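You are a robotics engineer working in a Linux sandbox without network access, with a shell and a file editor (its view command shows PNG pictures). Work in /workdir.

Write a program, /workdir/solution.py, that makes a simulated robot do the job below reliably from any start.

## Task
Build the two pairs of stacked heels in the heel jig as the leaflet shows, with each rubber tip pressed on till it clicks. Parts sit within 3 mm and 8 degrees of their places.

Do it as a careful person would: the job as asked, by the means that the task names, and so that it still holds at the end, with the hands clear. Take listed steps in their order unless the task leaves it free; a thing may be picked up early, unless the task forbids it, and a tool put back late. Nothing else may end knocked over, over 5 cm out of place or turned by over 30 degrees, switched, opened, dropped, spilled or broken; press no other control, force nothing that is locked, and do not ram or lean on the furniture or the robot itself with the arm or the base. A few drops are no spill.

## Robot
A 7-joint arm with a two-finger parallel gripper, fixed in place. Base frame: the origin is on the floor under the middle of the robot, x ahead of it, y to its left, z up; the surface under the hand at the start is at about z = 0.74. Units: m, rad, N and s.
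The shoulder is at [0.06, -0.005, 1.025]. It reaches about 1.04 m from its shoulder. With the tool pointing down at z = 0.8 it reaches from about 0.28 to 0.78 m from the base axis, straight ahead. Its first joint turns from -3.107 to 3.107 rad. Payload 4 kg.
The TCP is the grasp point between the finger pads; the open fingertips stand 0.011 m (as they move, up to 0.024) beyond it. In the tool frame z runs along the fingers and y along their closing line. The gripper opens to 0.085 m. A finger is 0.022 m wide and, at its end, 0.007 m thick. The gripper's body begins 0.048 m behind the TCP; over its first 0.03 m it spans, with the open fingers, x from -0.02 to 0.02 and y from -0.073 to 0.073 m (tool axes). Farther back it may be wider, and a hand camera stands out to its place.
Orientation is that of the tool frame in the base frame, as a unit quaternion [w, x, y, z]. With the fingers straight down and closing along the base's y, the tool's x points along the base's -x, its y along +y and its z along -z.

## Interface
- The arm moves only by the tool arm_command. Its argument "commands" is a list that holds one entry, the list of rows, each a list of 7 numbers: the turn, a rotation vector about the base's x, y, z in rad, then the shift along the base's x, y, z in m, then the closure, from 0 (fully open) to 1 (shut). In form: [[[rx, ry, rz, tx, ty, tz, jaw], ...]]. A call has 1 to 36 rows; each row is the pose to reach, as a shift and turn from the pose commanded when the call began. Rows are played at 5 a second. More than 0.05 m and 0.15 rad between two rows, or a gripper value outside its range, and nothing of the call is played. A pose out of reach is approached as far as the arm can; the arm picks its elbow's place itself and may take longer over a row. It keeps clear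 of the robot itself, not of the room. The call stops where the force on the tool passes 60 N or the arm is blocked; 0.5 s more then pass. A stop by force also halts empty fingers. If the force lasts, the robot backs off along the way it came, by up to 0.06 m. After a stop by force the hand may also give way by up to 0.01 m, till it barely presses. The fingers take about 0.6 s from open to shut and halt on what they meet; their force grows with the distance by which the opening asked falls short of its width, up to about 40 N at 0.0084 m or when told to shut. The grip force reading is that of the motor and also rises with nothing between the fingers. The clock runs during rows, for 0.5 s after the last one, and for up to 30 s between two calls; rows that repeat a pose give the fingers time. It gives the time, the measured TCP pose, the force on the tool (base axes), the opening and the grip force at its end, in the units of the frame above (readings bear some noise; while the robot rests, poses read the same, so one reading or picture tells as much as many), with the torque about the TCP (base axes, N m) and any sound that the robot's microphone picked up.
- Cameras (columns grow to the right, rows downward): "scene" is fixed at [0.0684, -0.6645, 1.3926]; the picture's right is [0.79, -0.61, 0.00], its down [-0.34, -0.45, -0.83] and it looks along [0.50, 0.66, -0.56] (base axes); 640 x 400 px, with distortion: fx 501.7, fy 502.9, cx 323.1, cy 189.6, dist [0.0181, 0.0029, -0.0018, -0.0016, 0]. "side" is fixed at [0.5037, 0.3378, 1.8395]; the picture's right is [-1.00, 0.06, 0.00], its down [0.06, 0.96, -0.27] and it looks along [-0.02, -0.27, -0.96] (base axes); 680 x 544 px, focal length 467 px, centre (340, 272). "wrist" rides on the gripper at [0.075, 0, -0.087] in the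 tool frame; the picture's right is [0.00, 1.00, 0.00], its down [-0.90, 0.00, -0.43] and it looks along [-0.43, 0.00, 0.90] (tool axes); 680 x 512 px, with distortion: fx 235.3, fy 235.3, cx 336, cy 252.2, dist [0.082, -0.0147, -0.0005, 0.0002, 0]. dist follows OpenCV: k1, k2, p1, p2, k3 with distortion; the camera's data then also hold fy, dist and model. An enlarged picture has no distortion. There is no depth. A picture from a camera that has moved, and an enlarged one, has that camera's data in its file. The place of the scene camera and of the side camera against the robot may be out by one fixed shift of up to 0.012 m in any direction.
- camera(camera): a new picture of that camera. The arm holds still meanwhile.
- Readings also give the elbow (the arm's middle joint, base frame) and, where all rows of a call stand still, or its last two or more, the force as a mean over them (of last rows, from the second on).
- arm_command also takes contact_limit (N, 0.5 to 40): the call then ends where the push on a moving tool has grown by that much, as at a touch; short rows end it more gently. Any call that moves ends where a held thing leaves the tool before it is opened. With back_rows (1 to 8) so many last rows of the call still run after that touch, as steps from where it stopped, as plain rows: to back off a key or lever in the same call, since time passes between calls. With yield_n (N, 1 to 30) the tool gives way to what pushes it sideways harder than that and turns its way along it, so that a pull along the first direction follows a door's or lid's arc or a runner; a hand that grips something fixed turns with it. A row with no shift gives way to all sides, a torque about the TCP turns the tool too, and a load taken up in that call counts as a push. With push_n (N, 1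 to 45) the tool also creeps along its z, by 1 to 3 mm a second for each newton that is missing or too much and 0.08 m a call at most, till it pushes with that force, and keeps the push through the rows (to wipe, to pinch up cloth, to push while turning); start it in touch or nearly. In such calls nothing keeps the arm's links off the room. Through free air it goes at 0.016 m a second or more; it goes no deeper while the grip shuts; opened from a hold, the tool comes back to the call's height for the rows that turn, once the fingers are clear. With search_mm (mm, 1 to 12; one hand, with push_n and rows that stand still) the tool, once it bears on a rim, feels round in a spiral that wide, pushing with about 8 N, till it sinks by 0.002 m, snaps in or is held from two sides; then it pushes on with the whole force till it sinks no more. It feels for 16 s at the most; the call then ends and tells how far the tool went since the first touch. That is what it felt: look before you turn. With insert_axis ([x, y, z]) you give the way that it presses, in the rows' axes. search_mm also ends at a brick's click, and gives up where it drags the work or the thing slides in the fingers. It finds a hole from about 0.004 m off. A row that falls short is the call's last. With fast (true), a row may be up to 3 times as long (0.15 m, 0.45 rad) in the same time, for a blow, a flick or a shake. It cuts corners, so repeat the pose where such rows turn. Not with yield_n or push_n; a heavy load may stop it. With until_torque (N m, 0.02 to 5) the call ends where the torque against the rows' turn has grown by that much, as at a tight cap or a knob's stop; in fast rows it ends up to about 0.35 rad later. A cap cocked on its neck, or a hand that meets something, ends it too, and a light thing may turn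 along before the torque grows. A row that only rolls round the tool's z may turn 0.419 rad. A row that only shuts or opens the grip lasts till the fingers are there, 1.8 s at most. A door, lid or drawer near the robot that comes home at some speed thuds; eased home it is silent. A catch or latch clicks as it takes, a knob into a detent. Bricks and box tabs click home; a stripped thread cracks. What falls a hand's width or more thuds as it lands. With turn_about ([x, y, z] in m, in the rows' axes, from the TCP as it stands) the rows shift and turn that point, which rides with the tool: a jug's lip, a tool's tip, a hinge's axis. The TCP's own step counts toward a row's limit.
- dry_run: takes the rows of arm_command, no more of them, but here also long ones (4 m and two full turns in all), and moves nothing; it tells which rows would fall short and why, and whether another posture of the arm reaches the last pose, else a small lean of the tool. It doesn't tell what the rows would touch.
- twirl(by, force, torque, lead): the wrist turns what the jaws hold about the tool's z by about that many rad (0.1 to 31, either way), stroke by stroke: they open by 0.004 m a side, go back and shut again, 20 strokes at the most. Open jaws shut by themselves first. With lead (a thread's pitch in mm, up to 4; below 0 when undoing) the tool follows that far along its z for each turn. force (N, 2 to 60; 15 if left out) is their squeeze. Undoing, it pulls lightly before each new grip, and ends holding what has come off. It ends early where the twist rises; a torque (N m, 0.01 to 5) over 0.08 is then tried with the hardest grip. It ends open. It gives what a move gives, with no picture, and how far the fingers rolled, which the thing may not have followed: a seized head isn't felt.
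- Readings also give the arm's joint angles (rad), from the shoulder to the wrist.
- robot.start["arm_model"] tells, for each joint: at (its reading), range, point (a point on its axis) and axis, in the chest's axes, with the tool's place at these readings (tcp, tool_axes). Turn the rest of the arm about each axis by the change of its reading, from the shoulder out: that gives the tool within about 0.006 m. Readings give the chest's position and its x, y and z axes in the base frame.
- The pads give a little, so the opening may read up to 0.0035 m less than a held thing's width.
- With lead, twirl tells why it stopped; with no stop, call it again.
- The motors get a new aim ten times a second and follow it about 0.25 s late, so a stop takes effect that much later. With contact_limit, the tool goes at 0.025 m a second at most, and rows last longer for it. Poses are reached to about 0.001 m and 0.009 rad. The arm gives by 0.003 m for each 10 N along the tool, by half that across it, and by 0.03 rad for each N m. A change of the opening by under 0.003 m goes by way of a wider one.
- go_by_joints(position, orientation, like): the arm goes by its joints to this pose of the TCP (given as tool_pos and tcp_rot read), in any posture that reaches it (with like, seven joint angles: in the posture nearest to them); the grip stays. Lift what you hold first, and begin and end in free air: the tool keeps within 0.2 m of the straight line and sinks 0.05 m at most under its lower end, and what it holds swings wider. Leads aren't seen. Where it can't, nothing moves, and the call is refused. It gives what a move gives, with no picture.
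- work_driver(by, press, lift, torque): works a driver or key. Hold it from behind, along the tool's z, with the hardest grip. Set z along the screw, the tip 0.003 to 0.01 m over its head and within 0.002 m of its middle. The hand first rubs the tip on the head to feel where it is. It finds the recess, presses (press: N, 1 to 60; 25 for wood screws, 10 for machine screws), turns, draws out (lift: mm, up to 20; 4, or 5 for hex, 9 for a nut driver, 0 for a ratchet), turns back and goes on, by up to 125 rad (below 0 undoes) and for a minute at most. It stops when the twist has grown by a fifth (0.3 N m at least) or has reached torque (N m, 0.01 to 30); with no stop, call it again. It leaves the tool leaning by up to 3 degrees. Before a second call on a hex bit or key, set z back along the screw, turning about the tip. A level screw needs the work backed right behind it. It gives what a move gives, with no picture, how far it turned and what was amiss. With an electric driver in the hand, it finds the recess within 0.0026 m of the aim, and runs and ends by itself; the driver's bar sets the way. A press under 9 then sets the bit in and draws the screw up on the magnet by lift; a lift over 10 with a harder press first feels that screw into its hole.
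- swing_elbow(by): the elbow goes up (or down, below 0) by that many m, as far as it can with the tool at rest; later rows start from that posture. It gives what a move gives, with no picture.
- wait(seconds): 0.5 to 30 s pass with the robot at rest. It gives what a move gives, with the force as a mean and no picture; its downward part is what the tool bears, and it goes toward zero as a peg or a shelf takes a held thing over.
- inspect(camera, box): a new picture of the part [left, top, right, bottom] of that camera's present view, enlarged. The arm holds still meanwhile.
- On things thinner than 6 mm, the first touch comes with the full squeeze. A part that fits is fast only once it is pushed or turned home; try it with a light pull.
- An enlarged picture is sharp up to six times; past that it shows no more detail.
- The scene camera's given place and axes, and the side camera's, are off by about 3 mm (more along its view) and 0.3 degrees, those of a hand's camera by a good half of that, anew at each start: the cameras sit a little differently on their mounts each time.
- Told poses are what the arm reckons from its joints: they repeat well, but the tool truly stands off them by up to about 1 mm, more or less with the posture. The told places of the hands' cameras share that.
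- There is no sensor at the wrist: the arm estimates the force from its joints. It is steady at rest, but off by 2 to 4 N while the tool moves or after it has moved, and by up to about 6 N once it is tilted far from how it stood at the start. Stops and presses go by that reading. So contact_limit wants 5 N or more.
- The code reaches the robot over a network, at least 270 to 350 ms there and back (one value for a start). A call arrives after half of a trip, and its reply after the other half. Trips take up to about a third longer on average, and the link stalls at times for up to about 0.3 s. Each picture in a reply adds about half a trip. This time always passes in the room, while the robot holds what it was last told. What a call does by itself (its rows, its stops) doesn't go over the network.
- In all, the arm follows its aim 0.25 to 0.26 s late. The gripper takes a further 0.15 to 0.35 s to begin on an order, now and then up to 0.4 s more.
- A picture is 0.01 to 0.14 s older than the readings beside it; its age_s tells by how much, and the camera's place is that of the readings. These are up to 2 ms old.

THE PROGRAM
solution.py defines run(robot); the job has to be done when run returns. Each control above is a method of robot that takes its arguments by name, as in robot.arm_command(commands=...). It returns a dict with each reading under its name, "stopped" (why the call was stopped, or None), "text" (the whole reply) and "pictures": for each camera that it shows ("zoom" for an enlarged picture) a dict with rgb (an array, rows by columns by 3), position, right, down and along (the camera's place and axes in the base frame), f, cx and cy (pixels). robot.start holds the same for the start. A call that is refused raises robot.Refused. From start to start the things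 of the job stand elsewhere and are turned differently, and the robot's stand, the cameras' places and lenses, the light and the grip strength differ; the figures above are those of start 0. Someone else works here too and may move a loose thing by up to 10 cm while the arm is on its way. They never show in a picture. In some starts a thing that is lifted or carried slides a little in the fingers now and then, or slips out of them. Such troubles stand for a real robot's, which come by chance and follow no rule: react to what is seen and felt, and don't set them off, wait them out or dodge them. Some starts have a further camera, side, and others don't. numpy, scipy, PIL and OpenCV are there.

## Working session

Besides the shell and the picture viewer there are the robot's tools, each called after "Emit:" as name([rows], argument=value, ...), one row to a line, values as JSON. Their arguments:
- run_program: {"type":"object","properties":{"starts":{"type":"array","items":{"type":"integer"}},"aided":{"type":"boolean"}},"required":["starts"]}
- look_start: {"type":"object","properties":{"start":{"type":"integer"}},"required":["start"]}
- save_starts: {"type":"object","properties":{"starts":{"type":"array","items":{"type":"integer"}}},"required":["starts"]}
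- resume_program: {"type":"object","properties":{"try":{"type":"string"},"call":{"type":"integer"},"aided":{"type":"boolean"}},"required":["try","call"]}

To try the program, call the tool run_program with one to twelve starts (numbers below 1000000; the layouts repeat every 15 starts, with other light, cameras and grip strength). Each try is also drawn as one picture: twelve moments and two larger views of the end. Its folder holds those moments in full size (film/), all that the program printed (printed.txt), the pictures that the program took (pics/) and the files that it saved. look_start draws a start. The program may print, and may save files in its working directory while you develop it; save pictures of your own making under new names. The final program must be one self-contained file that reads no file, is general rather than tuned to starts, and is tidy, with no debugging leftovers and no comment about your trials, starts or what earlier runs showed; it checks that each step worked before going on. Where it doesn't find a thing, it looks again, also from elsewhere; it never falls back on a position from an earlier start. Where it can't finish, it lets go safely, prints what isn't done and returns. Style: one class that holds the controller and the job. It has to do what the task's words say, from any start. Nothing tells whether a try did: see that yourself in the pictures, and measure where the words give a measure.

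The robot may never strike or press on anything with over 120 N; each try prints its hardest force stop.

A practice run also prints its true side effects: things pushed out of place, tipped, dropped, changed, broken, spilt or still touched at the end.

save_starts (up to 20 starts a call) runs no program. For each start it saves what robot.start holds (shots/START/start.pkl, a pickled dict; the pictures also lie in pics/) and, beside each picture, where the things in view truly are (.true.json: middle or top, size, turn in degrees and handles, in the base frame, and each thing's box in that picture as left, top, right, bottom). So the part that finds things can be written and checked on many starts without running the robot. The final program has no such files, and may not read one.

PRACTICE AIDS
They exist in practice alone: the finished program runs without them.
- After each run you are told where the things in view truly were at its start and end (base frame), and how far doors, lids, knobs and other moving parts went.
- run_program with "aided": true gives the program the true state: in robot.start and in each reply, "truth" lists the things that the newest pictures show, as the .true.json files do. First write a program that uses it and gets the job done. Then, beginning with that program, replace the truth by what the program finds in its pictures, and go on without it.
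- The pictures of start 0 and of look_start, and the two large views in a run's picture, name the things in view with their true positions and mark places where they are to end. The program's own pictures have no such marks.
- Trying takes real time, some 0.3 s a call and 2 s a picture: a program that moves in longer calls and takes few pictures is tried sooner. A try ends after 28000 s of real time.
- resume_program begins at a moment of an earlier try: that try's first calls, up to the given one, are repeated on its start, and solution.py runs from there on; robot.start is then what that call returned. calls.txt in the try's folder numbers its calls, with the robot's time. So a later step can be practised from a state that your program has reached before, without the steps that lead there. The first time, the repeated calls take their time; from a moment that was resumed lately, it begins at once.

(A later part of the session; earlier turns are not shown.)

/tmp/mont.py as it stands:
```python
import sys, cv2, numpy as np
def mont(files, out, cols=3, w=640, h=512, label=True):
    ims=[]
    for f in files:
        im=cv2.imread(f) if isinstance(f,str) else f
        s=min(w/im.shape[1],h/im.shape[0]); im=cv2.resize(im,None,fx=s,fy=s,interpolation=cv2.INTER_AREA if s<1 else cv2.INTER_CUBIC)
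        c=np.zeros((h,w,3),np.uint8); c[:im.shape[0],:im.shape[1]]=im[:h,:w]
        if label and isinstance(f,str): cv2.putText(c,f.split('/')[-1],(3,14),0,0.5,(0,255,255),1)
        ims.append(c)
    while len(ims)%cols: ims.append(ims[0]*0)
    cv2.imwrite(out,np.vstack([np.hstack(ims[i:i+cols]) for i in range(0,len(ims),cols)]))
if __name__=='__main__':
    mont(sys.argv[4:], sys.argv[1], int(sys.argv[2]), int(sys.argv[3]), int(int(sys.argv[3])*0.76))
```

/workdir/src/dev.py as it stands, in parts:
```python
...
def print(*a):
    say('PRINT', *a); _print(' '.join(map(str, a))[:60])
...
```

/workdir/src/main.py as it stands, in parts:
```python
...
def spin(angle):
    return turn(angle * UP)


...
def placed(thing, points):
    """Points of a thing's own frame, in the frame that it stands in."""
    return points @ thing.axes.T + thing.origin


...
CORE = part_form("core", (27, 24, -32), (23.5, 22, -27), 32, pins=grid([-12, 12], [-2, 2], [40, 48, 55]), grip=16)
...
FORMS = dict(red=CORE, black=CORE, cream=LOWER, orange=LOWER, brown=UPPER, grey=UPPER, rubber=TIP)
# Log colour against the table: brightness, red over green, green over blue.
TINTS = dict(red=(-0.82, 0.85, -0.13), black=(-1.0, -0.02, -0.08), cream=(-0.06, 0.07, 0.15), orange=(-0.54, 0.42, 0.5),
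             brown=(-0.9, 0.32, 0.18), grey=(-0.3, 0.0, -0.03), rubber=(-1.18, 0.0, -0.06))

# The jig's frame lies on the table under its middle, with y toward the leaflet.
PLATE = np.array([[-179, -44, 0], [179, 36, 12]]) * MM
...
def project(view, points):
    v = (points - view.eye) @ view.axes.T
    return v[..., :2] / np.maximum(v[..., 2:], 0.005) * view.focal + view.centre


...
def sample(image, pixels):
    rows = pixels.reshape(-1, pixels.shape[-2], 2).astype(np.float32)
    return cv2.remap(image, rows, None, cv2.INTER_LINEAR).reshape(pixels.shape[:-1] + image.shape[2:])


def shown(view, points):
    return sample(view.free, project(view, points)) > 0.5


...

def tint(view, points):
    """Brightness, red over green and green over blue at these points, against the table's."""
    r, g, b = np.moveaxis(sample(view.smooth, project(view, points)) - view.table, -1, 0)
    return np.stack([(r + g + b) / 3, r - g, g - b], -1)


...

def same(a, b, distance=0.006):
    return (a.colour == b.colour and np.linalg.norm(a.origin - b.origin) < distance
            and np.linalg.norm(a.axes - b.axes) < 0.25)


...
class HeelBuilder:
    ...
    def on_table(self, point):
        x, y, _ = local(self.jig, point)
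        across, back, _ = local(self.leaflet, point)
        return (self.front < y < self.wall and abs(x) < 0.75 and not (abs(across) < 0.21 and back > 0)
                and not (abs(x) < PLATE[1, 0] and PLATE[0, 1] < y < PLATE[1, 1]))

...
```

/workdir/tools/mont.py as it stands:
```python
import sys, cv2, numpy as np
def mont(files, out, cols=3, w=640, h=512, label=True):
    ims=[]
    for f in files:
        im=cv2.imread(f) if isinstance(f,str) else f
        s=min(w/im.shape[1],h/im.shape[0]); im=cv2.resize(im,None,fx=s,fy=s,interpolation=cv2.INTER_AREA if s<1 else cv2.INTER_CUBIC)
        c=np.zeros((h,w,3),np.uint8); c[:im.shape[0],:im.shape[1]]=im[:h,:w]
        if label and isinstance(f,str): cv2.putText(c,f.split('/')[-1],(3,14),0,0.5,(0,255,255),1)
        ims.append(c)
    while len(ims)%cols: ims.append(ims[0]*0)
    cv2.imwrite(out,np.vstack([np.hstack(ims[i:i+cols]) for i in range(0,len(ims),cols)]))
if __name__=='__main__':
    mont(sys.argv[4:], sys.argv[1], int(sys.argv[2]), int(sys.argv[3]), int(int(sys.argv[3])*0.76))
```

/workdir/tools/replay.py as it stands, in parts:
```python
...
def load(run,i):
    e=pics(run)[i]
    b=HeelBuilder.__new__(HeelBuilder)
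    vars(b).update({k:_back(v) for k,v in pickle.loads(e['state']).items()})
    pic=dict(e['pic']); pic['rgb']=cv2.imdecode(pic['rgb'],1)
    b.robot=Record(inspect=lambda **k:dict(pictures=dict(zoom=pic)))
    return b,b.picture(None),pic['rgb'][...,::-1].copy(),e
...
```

```bash
cd /workdir && sed -n 640,900p src/main.py; cat src/dev.py; cat tools/replay.py tools/moves.py tools/build.sh; cat /tmp/t6.py
```

```text
        across, back, _ = local(self.leaflet, point)
        return (self.front < y < self.wall and abs(x) < 0.75 and not (abs(across) < 0.21 and back > 0)
                and not (abs(x) < PLATE[1, 0] and PLATE[0, 1] < y < PLATE[1, 1]))

    def scan(self, view):
        """Brings the list of loose parts up to date with a picture."""
        z = self.jig.origin[2]
        fields = edge_fields(view, 1.15 * (view.eye[2] - z))
        view = without(view, [placed(self.leaflet, SHEET_BODY)]
                       + [placed(part, part.form.body) for part in sum(self.stacks, [])])
        seen = []
        for spot in filter(self.on_table, round_spots(view, fields[1], z + 0.01)):
            part = max((lying_part(view, fields, form, spot - 0.01 * UP) for form in (CORE, UPPER, TIP)),
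                       key=lambda part: part.score)
            if part.score < 0.35 or not self.on_table(part.origin):
                continue
            colour = colour_of(view, part, [name for name in FORMS if FORMS[name].name == part.form.name])
            part = settle(view, Record(form=FORMS[colour], colour=colour, axes=part.axes, origin=part.origin),
                          [0.003, 0.003, 1e-5, 1e-5, 1e-5, 0.1], (2, 1.5, 1, 1, 0.7))
            part.score = match(view, fields[1], part)
            if part.score > (0.42 if any(same(part, other) for other in self.loose) else 0.55):
                seen.append(part)
        self.loose = [part for part in self.loose if not shown(view, placed(part, part.form.body * 1.1)).all()]
        for part in sorted(seen, key=lambda part: part.score):
            rivals = [other for other in self.loose if np.linalg.norm(other.origin - part.origin) < 0.035]
            if not rivals or shown(view, placed(part, part.form.body)).mean() > 0.9:
                self.loose = [other for other in self.loose if not any(other is rival for rival in rivals)] + [part]

    def survey(self, shift=0.0):
        """Looks over the whole table for loose parts; shift moves the points of view along it."""
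        stations = [(-0.42, 0.06), (-0.3, -0.1), (0, -0.1), (0.3, -0.1), (0.42, 0.06)]
        if local(self.jig, self.pose[:3])[0] > 0:
            stations.reverse()
        views = [self.look_at(placed(self.jig, np.array([x + shift, y, 0]))) for x, y in stations]
        views = [view for view in views if view]
        if self.front is None:
            self.front = long_edge(views, self.jig, -0.4, -0.1)
            self.wall = long_edge(views, self.jig, 0.12, 0.4) - 0.008
        for view in views:
            self.scan(view)

    # ------------------------------------------------------------ picking up

    def grasp(self, part, angle, tilt, margin):
        """A grasp with the camera side turned by angle from the part's x. At 0 and pi a pad lies on the flat."""
        form = part.form
        outline = (form.foot + (form.top - form.foot) * form.grip / form.height) @ spin(angle)
        low, high = outline[:, 1].min(), outline[:, 1].max()
        along = np.mean([outline[abs(outline[:, 1] - side) < 0.7 * MM, 0].mean() for side in (low, high)])
        along -= np.clip(0.005 / np.tan(2 * tilt + 1e-6), -0.011, 0.011)
        axes = spin(angle) @ DOWNWARD @ turn([0, tilt, 0])
        corner = np.array([-np.copysign(0.011, tilt), 0, finger_reach(high - low)])
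        origin = spin(angle) @ [along, (low + high) / 2, form.grip] - axes @ corner
        pose = tool_pose(part.axes @ axes, placed(part, origin), self.bearing(part.origin))
        return Record(part=part, angle=angle, tilt=tilt, margin=margin, pose=pose, width=high - low,
                      opening=high - low + 2 * margin, hover=pose + RISE * (0.06 if form is CORE else 0.04))

    def grasp_room(self, grasp, obstacles):
        if not (self.reachable(grasp.pose, 0.025) and self.reachable(grasp.pose + RISE * 0.09, 0.015)):
            return 0
        sink = finger_reach(grasp.width) - finger_reach(grasp.opening)
        return self.clearance([grasp.pose + RISE * h for h in (-sink, 0.015, 0.035, 0.06, 0.1)],
                              grasp.opening, obstacles)

    def grasps(self, part, for_fitting):
        """Clear grasps, best first. For fitting they are upright and across flat and round."""
        obstacles, options = self.obstacles(leave_out=part), []
        angles = np.arange(2) * np.pi if for_fitting else np.arange(24) * np.pi / 12
        tilts = np.radians([0] if for_fitting else [0, 10, 20, 28, 35, 42, 49])
        for angle, tilt, margin in grid(angles, tilts, [0.008, 0.0045]):
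            grasp = self.grasp(part, angle, tilt, margin)
            room = self.grasp_room(grasp, obstacles)
            if room > 0.002:
                grasp.cost = (2 * tilt + 0.6 * abs(np.sin(2 * angle)) ** 0.5 + 0.2 * abs(np.cos(angle))
                              + 0.1 * abs(grasp.pose[3] - self.bearing(grasp.pose)) + 0.3 * (margin < 0.008)
                              + 100 * max(0.006 - room, 0) + 0.3 * self.setbacks * self.random.random())
                options.append(grasp)
        return sorted(options, key=lambda grasp: grasp.cost)

    def best_grasp(self, part, for_fitting):
        for grasp in self.grasps(part, for_fitting)[:8]:
            if self.route(self.pose, grasp.hover, grasp.opening):
                return grasp
        return None

    def pick(self, grasp):
        """Takes the part, after a close look shows it where it is expected."""
        self.travel(grasp.hover, grasp.opening)
        self.focus = grasp.part.origin
        self.scan(self.picture(CLOSE_BOX))
        there = [part for part in self.loose if part is not grasp.part and same(part, grasp.part)]
        if not there:
            raise RuntimeError(f"the {grasp.part.colour} {grasp.part.form.name} is not where it was")
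        part = there[0]
        grasp = self.grasp(part, grasp.angle, grasp.tilt, grasp.margin)
        self.move(grasp.pose + RISE * (part.form.height - part.form.grip + 0.008))
        self.feel(grasp.pose, 7)
        if self.pose[2] - grasp.pose[2] > 0.003:
            raise RuntimeError("the fingers met something on the way down")
        self.set_opening(0)
        if abs(self.opening - grasp.width) > 0.005:
            self.set_opening(grasp.opening)
            raise RuntimeError("the fingers did not close on the part")
        self.loose = [other for other in self.loose if other is not part]
        self.held = Record(form=part.form, colour=part.colour, axes=self.tool.axes.T @ part.axes,
                           origin=local(self.tool, part.origin))
        self.held.origin[1] = local(tool_frame(grasp.pose), part.origin)[1]

    def check_hold(self, view):
        """Measures how the part now sits between the fingers."""
        view = Record(**{**vars(view), "free": view.whole})
        form, fields = self.held.form, edge_fields(view, 0.125)
        axes, middle = self.tool.axes @ self.held.axes, placed(self.tool, placed(self.held, form.middle))
        places = middle + grid(span(0.014, 0.001), [0], span(0.008, 0.002)) @ self.tool.axes.T
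        part = search(view, fields[0], form, places, [turn(a * self.tool.axes[:, 1]) @ axes for a in span(0.6, 0.05)])
        options = [settle(view, start, [0.003, 0.001, 0.001, 0.01, 0.05, 0.03])
                   for start in (Record(form=form, axes=axes, origin=middle - axes @ form.middle), part)]
        part = options[1] if options[1].share > options[0].share + 0.05 else options[0]
        if part.share < 0.4:
            raise RuntimeError("the part does not sit in the fingers as it should")
        self.held.axes, self.held.origin = self.tool.axes.T @ part.axes, local(self.tool, part.origin)
        return part

    # ------------------------------------------------------------ putting down

    def carrying_pose(self, place):
        """The tool pose that has the held part at place."""
        axes = place.axes @ self.held.axes.T
        return tool_pose(axes, place.origin - axes @ self.held.origin, self.bearing(place.origin))

    def release(self, place):
        part = Record(form=self.held.form, colour=self.held.colour, axes=place.axes, origin=place.origin)
        self.set_opening(self.opening + 0.016)
        self.held = None
        return part

    def set_aside(self):
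        """Puts the held part on the nearest free spot of the table where it is easy to take again."""
        obstacles = self.obstacles()
        spots = placed(self.jig, grid(span(0.45, 0.015), np.arange(self.front + 0.05, self.wall - 0.1, 0.015), [0]))
        spots = spots[[self.on_table(spot) for spot in spots]]
        low = obstacles[obstacles[:, 2] < self.jig.origin[2] + 0.02, :2]
        room = np.array([np.linalg.norm(low - spot[:2], axis=1).min() for spot in spots])
        cost = np.linalg.norm(spots - self.pose[:3], axis=1) + 10 * np.maximum(0.06 - room, 0)
        level = heading(self.tool.axes @ self.held.axes) - self.pose[3]
        for spot in spots[[i for i in cost.argsort() if room[i] > 0.036]]:
            if np.linalg.norm(spot[:2] - self.shoulder[:2]) > self.arm_length - 0.07:
                continue
            for swing in (0, 0.6, -0.6, 1.2, -1.2):
                place = Record(form=self.held.form, origin=spot, axes=spin(self.bearing(spot) + swing + level))
                pose = self.carrying_pose(place)
                if (self.reachable(pose) and self.clearance([pose], self.opening + 0.016, obstacles) > 0.004
                        and self.grasps(place, True)
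                        and self.route(self.pose, pose + RISE * 0.02, self.opening, self.held)):
                    self.travel(pose + RISE * 0.02)
                    self.feel(pose - RISE * 0.004, 5)
                    self.loose.append(self.release(place))
                    self.move(self.pose + RISE * 0.04)
                    return
        raise RuntimeError("there is no free spot on the table")

    def seat(self, pocket):
        """Where the next part of this pocket belongs."""
        height = sum(part.form.height for part in self.stacks[pocket])
        return Record(axes=self.jig.axes, origin=placed(self.jig, POCKETS[pocket] + height * UP))

    def fit(self, pocket):
        """Sets the held part into its pocket or over the pins; a tip is then pressed till it clicks."""
        form, seat = self.held.form, self.seat(pocket)
        entry = 0.007 if form is CORE else 0.067 - (seat.origin[2] - self.jig.origin[2])
        self.travel(self.carrying_pose(seat) + RISE * (entry + 0.012))
        self.clicked = False
        for attempt in range(3):
            view = self.picture(CLOSE_BOX)
            part = self.check_hold(view)
            view = without(view, [placed(p, p.form.body) for p in sum(self.stacks, [part])])
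            x, _ = fit_rims([view], np.r_[self.jig.origin, heading(self.jig.axes), self.mount],
                            [0.001, 0.001] + [1e-6] * 8, (2, 1, 1))
            goal = self.carrying_pose(Record(axes=seat.axes, origin=seat.origin + x[:3] - self.jig.origin))
            self.move(goal + RISE * (entry + 0.007))
            self.move(goal + RISE * (entry + 0.002))
            self.feel(goal - RISE * 0.005, 9 + 2 * attempt)
            if abs(self.pose[2] - goal[2]) < 0.003:
                break
            self.move(self.pose + RISE * (goal[2] + entry + 0.012 - self.pose[2]))
        else:
            raise RuntimeError("the part does not go into its place")
        for force in (16, 30):
            if form is TIP and not self.clicked:
                self.feel(self.pose - RISE * 0.03, force)
        part = self.release(seat)
        self.move(self.pose + RISE * 0.06)
        if self.seated(self.picture(CLOSE_BOX), part):
            self.stacks[pocket].append(part)
        else:
            raise RuntimeError("the part is not seen in its place")

    def seated(self, view, part):
        """Whether the picture shows the part at its place in the jig."""
        seen = settle(view, part, [0.002, 0.002, 1e-5, 1e-5, 1e-5, 0.05], (2, 1.5, 1, 0.7))
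        score = match(view, edge_fields(view, np.linalg.norm(view.eye - part.origin))[1], seen)
        colour = colour_of(view, seen, [part.colour.replace("rubber", "black"), *(set(TINTS) - {"rubber"})])
        say("   seated", part.colour, colour, round(score, 2), round(seen.share, 2), (seen.origin - part.origin) * 1000,
            np.median(tint(view, placed(seen, part.form.top * [0.8, 0.8, 1])), axis=0))
        return score > 0.3 and same(seen, part, 0.0025)

    # ------------------------------------------------------------ the job

    def do_one(self, step):
        """Fits one part of this step, or first brings one to where it can be taken for fitting."""
        waiting = [pocket for pocket, stack in enumerate(self.stacks) if len(stack) == step]
        wanted = [part for part in self.loose if part.colour in [STEPS[step][pocket] for pocket in waiting]]
        if not wanted:
            self.survey(shift=self.random.uniform(-0.08, 0.08))
            raise RuntimeError("a part was not found")
        wanted.sort(key=lambda part: np.linalg.norm(part.origin - self.jig.origin))
        for for_fitting in (True, False):
            for part in wanted:
                grasp = self.best_grasp(part, for_fitting)
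                if grasp:
                    self.pick(grasp)
                    if for_fitting:
                        pockets = [pocket for pocket in waiting if STEPS[step][pocket] == part.colour]
                        self.fit(min(pockets, key=lambda pocket: np.linalg.norm(self.seat(pocket).origin - part.origin)))
                        self.setbacks = 0
                    else:
                        self.set_aside()
                    return
        raise RuntimeError("no grasp")

    def recover(self):
        if self.held and self.opening > 0.02:
            self.set_aside()
        if self.held:
            self.focus = self.pose[:3].copy()
        self.held = None
        self.move(self.pose + RISE * max(self.jig.origin[2] + 0.115 - self.pose[2], 0))
        self.set_opening(FULL_OPENING)
        view = self.look_at(np.r_[self.focus[:2], self.jig.origin[2]])
        if view:
            self.scan(view)

    def build(self):
        self.find_jig()
        self.calibrate()
        self.survey()
        for step in range(len(STEPS)):
            while any(len(stack) == step for stack in self.stacks):
                try:
                    self.do_one(step)
                except RuntimeError as error:
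                    print("Setback:", error)
                    self.setbacks += 1
                    if self.setbacks > 3:
                        raise
                    self.recover()
        self.look_at(self.jig.origin - 0.05 * self.jig.axes[:, 1])


def run(robot):
    HeelBuilder(robot).build()


# ======== development tail ========
import pickle, time, traceback, functools
_log = open('log.txt', 'w')
np.set_printoptions(precision=4, suppress=True, linewidth=200)
def say(*a):
    _log.write(' '.join(map(str, a)) + '\n'); _log.flush()
_print = print
def print(*a):
    say('PRINT', *a); _print(' '.join(map(str, a))[:60])
_pics = []
class _Spy:
    def __init__(s, robot):
        s.r = robot; s.start = robot.start; s.Refused = robot.Refused; s.n = 0; s.t = 0; s.job = None
    def __getattr__(s, name):
        def call(**kw):
            r = getattr(s.r, name)(**kw); s.n += 1
            s.t = r.get('clock', s.t)
            if name == 'inspect':
                pic = dict(r['pictures']['zoom']); pic['rgb'] = cv2.imencode('.jpg', pic['rgb'], [cv2.IMWRITE_JPEG_QUALITY, 97])[1]
                j = s.job
                _pics.append(dict(n=s.n, pic=pic, truth=r.get('truth'), where=[f.name for f in traceback.extract_stack()[-5:-1]],
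                                  state=pickle.dumps({k: _plain(v) for k, v in vars(j).items() if k != 'robot'})))
                say(f'#{s.n} t={s.t:.1f} picture {len(_pics)-1}')
            elif 'tool_pos' in r:
                c = kw.get('commands')
                say(f'#{s.n} t={s.t:.1f}', name, (len(c[0]), np.round(c[0][-1], 4).tolist()) if c else '', {k: v for k, v in kw.items() if k != 'commands'}, 'p', r['tool_pos'], 'F', r['force'],
                    'w', r['grip_width'], r['grip_force'], 'q', np.round(r['joint angles'], 2).tolist(), ('HEARD ' + str(r['heard'])) if r.get('heard') else '', ('STOP ' + r['stopped']) if r['stopped'] else '')
            return r
        return call
def _plain(v):
    if isinstance(v, Record):
        if hasattr(v, 'foot'): return 'FORM:' + [k for k, f in dict(CORE=CORE, LOWER=LOWER, UPPER=UPPER, TIP=TIP).items() if f is v][0]
        return Record(**{k: _plain(x) for k, x in vars(v).items()})
    if isinstance(v, list): return [_plain(x) for x in v]
    return v
def _short(v):
    if isinstance(v, Record):
        if hasattr(v, 'part'): return f'grasp[{_short(v.part)} ang {np.degrees(v.angle):.0f} tilt {np.degrees(v.tilt):.0f} m {v.margin} w {v.width:.4f} pose {v.pose}]'
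        if hasattr(v, 'origin'):
            return f"[{getattr(v, 'colour', '')} {v.origin} yaw {np.degrees(heading(v.axes)):.1f} z {v.axes[:2, 2]} sc {getattr(v, 'score', 0):.2f} sh {getattr(v, 'share', 0):.2f}]"
        return 'rec'
    return str(v)
def _wrap(name, after=None):
    if not hasattr(HeelBuilder, name): return
    f = getattr(HeelBuilder, name)
    def g(self, *a, **k):
        say('>>', name, *map(_short, a))
        t = time.process_time()
        r = f(self, *a, **k)
        if after: say('<<', name, f'cpu {time.process_time() - t:.1f}', after(self, r))
        return r
    setattr(HeelBuilder, name, g)
_wrap('find_jig', lambda s, r: (_short(s.jig), _short(s.leaflet)))
_wrap('calibrate', lambda s, r: (_short(s.jig), s.mount * 1000))
_wrap('survey', lambda s, r: f'front {s.front} wall {s.wall} n {len(s.loose)}\n   ' + '\n   '.join(map(_short, s.loose)))
_wrap('scan', lambda s, r: len(s.loose))
_wrap('pick', lambda s, r: _short(s.held))
_wrap('check_hold', lambda s, r: (_short(r), 'in hand', _short(s.held)))
for _n in ('fit', 'set_aside', 'recover', 'release', 'check_stack', 'press', 'tidy_up', 'take_posture'): _wrap(_n, lambda s, r: _short(r))
_fr = fit_rims
def fit_rims(views, start, spread, reaches):
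    x, share = _fr(views, start, spread, reaches); say('   rims', (x - start)[:4] * 1000, round(share, 2)); return x, share
def run(robot):
    spy = _Spy(robot)
    job = spy.job = HeelBuilder(spy)
    try:
        job.build()
    except Exception:
        say(traceback.format_exc()); _print('CRASH', traceback.format_exc()[-70:])
    finally:
        say('END t', spy.t, 'calls', spy.n)
        pickle.dump(_pics, open('pics.pkl', 'wb'))
import sys, pickle, cv2, numpy as np
sys.path[:0]=['/workdir/src','/workdir/tools']
import main
from main import *
from mont import mont
np.set_printoptions(precision=4,suppress=True,linewidth=200)
def _back(v):
    if isinstance(v,str) and v.startswith('FORM:'): return getattr(main,v[5:])
    if isinstance(v,Record): return Record(**{k:_back(x) for k,x in vars(v).items()})
    if isinstance(v,list): return [_back(x) for x in v]
    return v
_cache={}
def pics(run):
    if run not in _cache:
        _cache.clear(); _cache[run]=pickle.load(open(f'/workdir/runs/{run}/pics.pkl','rb'))
    return _cache[run]
def load(run,i):
    e=pics(run)[i]
    b=HeelBuilder.__new__(HeelBuilder)
    vars(b).update({k:_back(v) for k,v in pickle.loads(e['state']).items()})
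    pic=dict(e['pic']); pic['rgb']=cv2.imdecode(pic['rgb'],1)
    b.robot=Record(inspect=lambda **k:dict(pictures=dict(zoom=pic)))
    return b,b.picture(None),pic['rgb'][...,::-1].copy(),e
def draw(im,view,part,col=(0,255,0)):
    P,_,_=visible_edges(part.form,local(part,view.eye))
    for u in project(view,placed(part,P)): cv2.circle(im,tuple((u*16).round().astype(int)),20,col,-1,cv2.LINE_AA,4)
def short(v):
    return f"[{getattr(v, 'colour', v.form.name)} {v.origin} yaw {np.degrees(heading(v.axes)):.1f} z {v.axes[:2, 2]} sc {getattr(v, 'score', 0):.2f} sh {getattr(v, 'share', 0):.2f}]"
import sys; sys.path.insert(0,'/workdir/tools')
from replay import *
from data import truth
import re
def moves(run):
    s=int(run.split('start')[1]); known=[(t['name'],np.array(t['centre'])) for t in truth(s%15)]
    last={}
    for i,e in enumerate(pics(run)):
        st=pickle.loads(e['state'])
        for t in e['truth'] or []:
            c=np.array(t['centre'])
            k=[j for j,(n,p) in enumerate(known) if n==t['name'] and np.linalg.norm(p-c)<0.004]
            if k: last[k[0]]=i; continue
            if st['jig'] is not None and abs(local(st['jig'],c)[1])<0.01 and abs(local(st['jig'],c)[0])<0.135: continue
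            j=min([j for j,(n,p) in enumerate(known) if n==t['name']],key=lambda j:np.linalg.norm(known[j][1]-c))
            print(run,'pic',i,'call',e['n'],e['where'][-2],t['name'],known[j][1],'(last seen pic',last.get(j),') ->',c,t['yaw'],t['tilt'])
            known.append((t['name'],c))
if __name__=='__main__':
    for r in sys.argv[1:]: moves(r)
cd /workdir
if [ "$1" = final ]; then cp src/main.py solution.py; else cat src/main.py src/dev.py > solution.py; fi
python3 -m py_compile solution.py && wc -l solution.py
import sys,time; sys.path.insert(0,'/workdir/tools')
from replay import *
rows=[]
for run in sys.argv[1:]:
    for i,e in enumerate(pics(run)):
        if e['where'][-2] not in ('look_at','pick') or not e['truth']: continue
        b,v,im,e=load(run,i)
        if b.front is None: b.front,b.wall=-0.228,0.202
        b.loose=[]; b.scan(v)
        T=[t for t in e['truth'] if t['centre'][2]<0.77]
        for t in T:
            c=t['name'].split()[0]; f=FORMS[c]; a=spin(np.radians(t['yaw']))
            p=Record(form=f,colour=c,axes=a,origin=np.r_[t['centre'][:2],b.jig.origin[2]]-a@f.middle)
            m=[q for q in b.loose if same(p,q)]
            vis=shown(v,placed(p,f.body)).mean()
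            if m: rows.append((c,m[0].score,*np.median(tint(v,placed(m[0],f.top*[.8,.8,1])),0),np.linalg.norm(m[0].origin-p.origin)*1000))
            elif vis>0.97: print('missed',run,i,c,t['centre'])
        for q in b.loose:
            if not any(t['name'].startswith(q.colour) and np.linalg.norm(placed(q,q.form.middle)[:2]-t['centre'][:2])<0.006 for t in T): print('false',run,i,short(q))
for c in FORMS:
    A=np.array([r[1:] for r in rows if r[0]==c]); print(c,len(A),A.min(0).round(2),np.median(A,0).round(2),A.max(0).round(2))
```

View /workdir/start0/pics/000_scene.png

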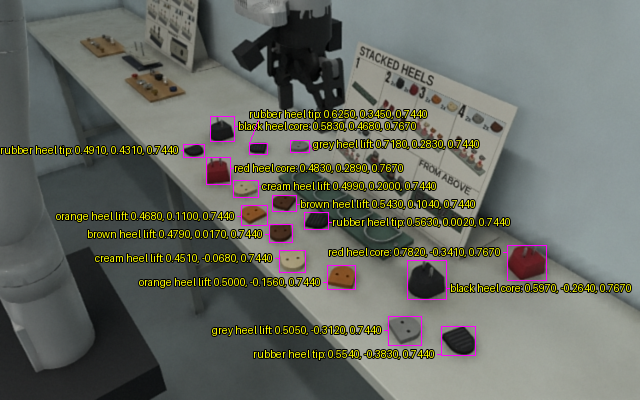

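```bash
cd /workdir && python3 - <<'E'
import re
s=open('src/main.py').read()
old=s[s.index('def tint(view, points):'):s.index('def same(a, b')]
new='''def tint(view, part):
    """Brightness, red over green and green over blue of a part's top face, against the table's."""
    points = placed(part, part.form.top * [0.8, 0.8, 1])
    colours = sample(view.smooth, project(view, points))[shown(view, points)]
    r, g, b = np.median(colours, axis=0) - view.table if len(colours) > 10 else np.full(3, np.nan)
    return np.array([(r + g + b) / 3, r - g, g - b])


def colour_of(view, part, names):
    """The nearest of these colours to that of the part, or None where too little of it shows."""
    misses = np.linalg.norm((tint(view, part) - [TINTS[name] for name in names]) * [0.25, 1, 1], axis=1)
    return names[misses.argmin()] if misses.min() < 0.3 else None


'''
s=s.replace(old,new)
s=s.replace('''TINTS = dict(red=(-0.82, 0.85, -0.13), black=(-1.0, -0.02, -0.08), cream=(-0.06, 0.07, 0.15), orange=(-0.54, 0.42, 0.5),
             brown=(-0.9, 0.32, 0.18), grey=(-0.3, 0.0, -0.03), rubber=(-1.18, 0.0, -0.06))''','''TINTS = dict(red=(-0.95, 0.84, -0.12), black=(-1.15, -0.02, -0.07), cream=(-0.12, 0.07, 0.15),
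             orange=(-0.56, 0.42, 0.48), brown=(-1.0, 0.33, 0.19), grey=(-0.33, -0.01, -0.02),
             rubber=(-1.25, -0.01, -0.05))''')
s=s.replace('''            if part.score < 0.35 or not self.on_table(part.origin):
                continue
            colour = colour_of(view, part, [name for name in FORMS if FORMS[name].name == part.form.name])
''','''            colour = colour_of(view, part, [name for name in FORMS if FORMS[name].name == part.form.name])
            if part.score < 0.35 or not colour or not self.on_table(part.origin):
                continue
''')
s=s.replace("np.median(tint(view, placed(seen, part.form.top * [0.8, 0.8, 1])), axis=0))","tint(view, seen))")
open('src/main.py','w').write(s)
t=open('/tmp/t6.py').read().replace("np.median(tint(v,placed(m[0],f.top*[.8,.8,1])),0)","tint(v,m[0])")
open('tools/scancheck.py','w').write(t)
E
export OMP_NUM_THREADS=1; (python3 tools/scancheck.py 008_start0 008_start1 > /tmp/a.txt &  python3 tools/scancheck.py 008_start2 008_start3 > /tmp/b.txt; wait); cat /tmp/a.txt /tmp/b.txt; sh tools/build.sh
```

```text
missed 008_start0 8 red [0.483, 0.289, 0.767]
red 7 [ 0.81 -1.14  0.63 -0.14  0.14] [ 0.87 -1.08  0.84 -0.13  0.3 ] [ 0.92 -0.86  0.87 -0.11  0.63]
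black 12 [ 0.7  -1.4  -0.06 -0.09  0.14] [ 0.83 -1.31 -0.04 -0.06  0.52] [ 0.92 -0.85 -0.   -0.03  1.41]
cream 16 [ 0.71 -0.19  0.07  0.13  0.33] [ 0.81 -0.1   0.07  0.15  0.75] [ 0.88 -0.    0.08  0.16  1.09]
orange 19 [ 0.72 -0.77  0.4   0.41  0.03] [ 0.94 -0.57  0.43  0.5   0.29] [ 0.96 -0.47  0.45  0.54  1.04]
brown 22 [ 0.63 -1.46  0.25  0.11  0.1 ] [ 0.93 -0.99  0.32  0.18  0.59] [ 0.97 -0.8   0.36  0.23  0.91]
grey 16 [ 0.55 -0.56 -0.04 -0.04  0.2 ] [ 0.82 -0.3  -0.01 -0.03  0.9 ] [ 0.91 -0.26  0.01 -0.02  1.82]
rubber 27 [ 0.56 -1.66 -0.06 -0.06  0.12] [ 0.91 -1.26 -0.03 -0.05  0.58] [ 0.94 -1.12  0.   -0.04  4.17]
missed 008_start3 11 red [0.542, -0.252, 0.767]
red 14 [ 0.7  -1.28  0.62 -0.17  0.28] [ 0.87 -1.04  0.84 -0.13  0.88] [ 0.92 -0.76  0.94 -0.07  2.  ]
black 12 [ 0.68 -1.48 -0.07 -0.09  0.2 ] [ 0.84 -1.14 -0.02 -0.07  0.69] [ 0.91 -0.63  0.02 -0.04  2.28]
cream 29 [ 0.63 -0.49  0.06  0.14  0.1 ] [ 0.77 -0.21  0.07  0.16  0.41] [ 0.91 -0.01  0.08  0.18  1.93]
orange 14 [ 0.83 -0.74  0.39  0.36  0.24] [ 0.94 -0.58  0.42  0.46  0.8 ] [ 0.96 -0.42  0.45  0.53  2.22]
brown 20 [ 0.82 -1.13  0.26  0.1   0.39] [ 0.87 -1.08  0.34  0.2   1.77] [ 0.96 -0.82  0.36  0.22  2.13]
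grey 20 [ 0.68 -0.66 -0.03 -0.06  0.08] [ 0.81 -0.38 -0.01 -0.02  1.7 ] [ 0.88 -0.29 -0.   -0.02  2.34]
rubber 52 [ 0.55 -1.49 -0.03 -0.07  0.06] [ 0.9  -1.29 -0.02 -0.05  0.77] [ 0.93 -1.08  0.01 -0.04  2.33]
977 solution.py
```

```bash
cd /workdir && cat > /tmp/t7.py <<'E'
import sys; sys.path.insert(0,'/workdir/tools')
from replay import *
ims=[]
for run,i in (('008_start0',8),('008_start3',11)):
    b,v,im,e=load(run,i)
    for t in e['truth']:
        if t['name'].startswith('red'):
            f=CORE;a=spin(np.radians(t['yaw']))
            p=Record(form=f,colour='red',axes=a,origin=np.r_[t['centre'][:2],b.jig.origin[2]]-a@f.middle)
            print(run,t['centre'],tint(v,p),v.table)
    ims.append(im)
mont(ims,'/tmp/m.png',2,680,512)
E
python3 /tmp/t7.py
```

```text
008_start0 [0.483, 0.289, 0.767] [-0.609   0.565  -0.0783] [5.0773 5.136  5.0743]
008_start0 [0.782, -0.341, 0.767] [nan nan nan] [5.0773 5.136  5.0743]
008_start3 [0.641, 0.392, 0.767] [nan nan nan] [5.0768 5.0968 5.0412]
008_start3 [0.542, -0.252, 0.767] [-0.5883  0.5545 -0.0752] [5.0768 5.0968 5.0412]
```

View /tmp/m.png

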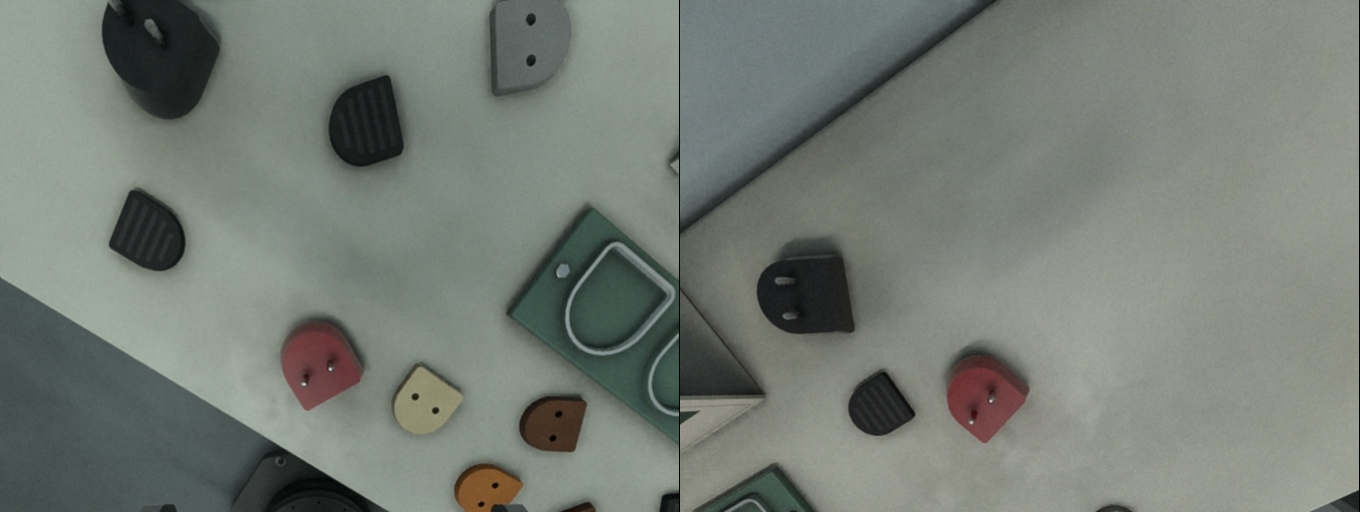

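```bash
cd /workdir && python3 - <<'E'
import numpy as np
T=dict(red=(-1.08,.85,-.13),black=(-1.28,-.02,-.06),cream=(-.17,.07,.15),orange=(-.58,.42,.48),brown=(-1.06,.33,.19),grey=(-.36,-.01,-.02),rubber=(-1.3,-.02,-.05))
for k,(m,a,b) in T.items():
    r=m+(2*a+b)/3; print(k,np.exp([r,r-a,r-a-b]).round(2))
s=open('src/main.py').read()
old=s[s.index('def tint(view, part):'):s.index('def same(a, b')]
new='''def tint(view, part):
    """Log colour of a part's top face against the table's."""
    points = placed(part, part.form.top * [0.8, 0.8, 1])
    colours = sample(view.smooth, project(view, points))[shown(view, points)]
    return np.median(colours, axis=0) - view.table if len(colours) > 10 else np.full(3, np.nan)


def colour_of(view, part, names):
    """The nearest of these colours to the part's, allowing for shade and glare. None where too little shows."""
    misses = tint(view, part) - np.log([np.add.outer([0, 0.1, 0.2], COLOURS[name]) for name in names])
    misses = np.linalg.norm(misses @ [[0.08, 1, 0], [0.08, -1, 1], [0.08, 0, -1]], axis=2).min(1)
    return names[misses.argmin()] if misses.min() < 0.35 else None


'''
s=s.replace(old,new)
old=s[s.index('# Log colour against the table'):s.index("# The jig's frame lies")]
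s=s.replace(old,'''# Red, green and blue, as shares of the table's.
COLOURS = dict(red=(0.57, 0.24, 0.28), black=(0.27, 0.27, 0.29), cream=(0.93, 0.87, 0.75), orange=(0.87, 0.57, 0.35),
               brown=(0.46, 0.33, 0.27), grey=(0.69, 0.7, 0.71), rubber=(0.26, 0.27, 0.28))

''').replace('set(TINTS)','set(COLOURS)')
open('src/main.py','w').write(s)
E
export OMP_NUM_THREADS=1; (python3 tools/scancheck.py 008_start0 008_start1 > /tmp/a.txt &  python3 tools/scancheck.py 008_start2 008_start3 > /tmp/b.txt; wait); grep -h 'missed\|false' /tmp/a.txt /tmp/b.txt; sh tools/build.sh
```

```text
red [0.57 0.24 0.28]
black [0.27 0.27 0.29]
cream [0.93 0.87 0.75]
orange [0.87 0.57 0.35]
brown [0.46 0.33 0.27]
grey [0.69 0.7  0.71]
rubber [0.26 0.27 0.28]
976 solution.py
```

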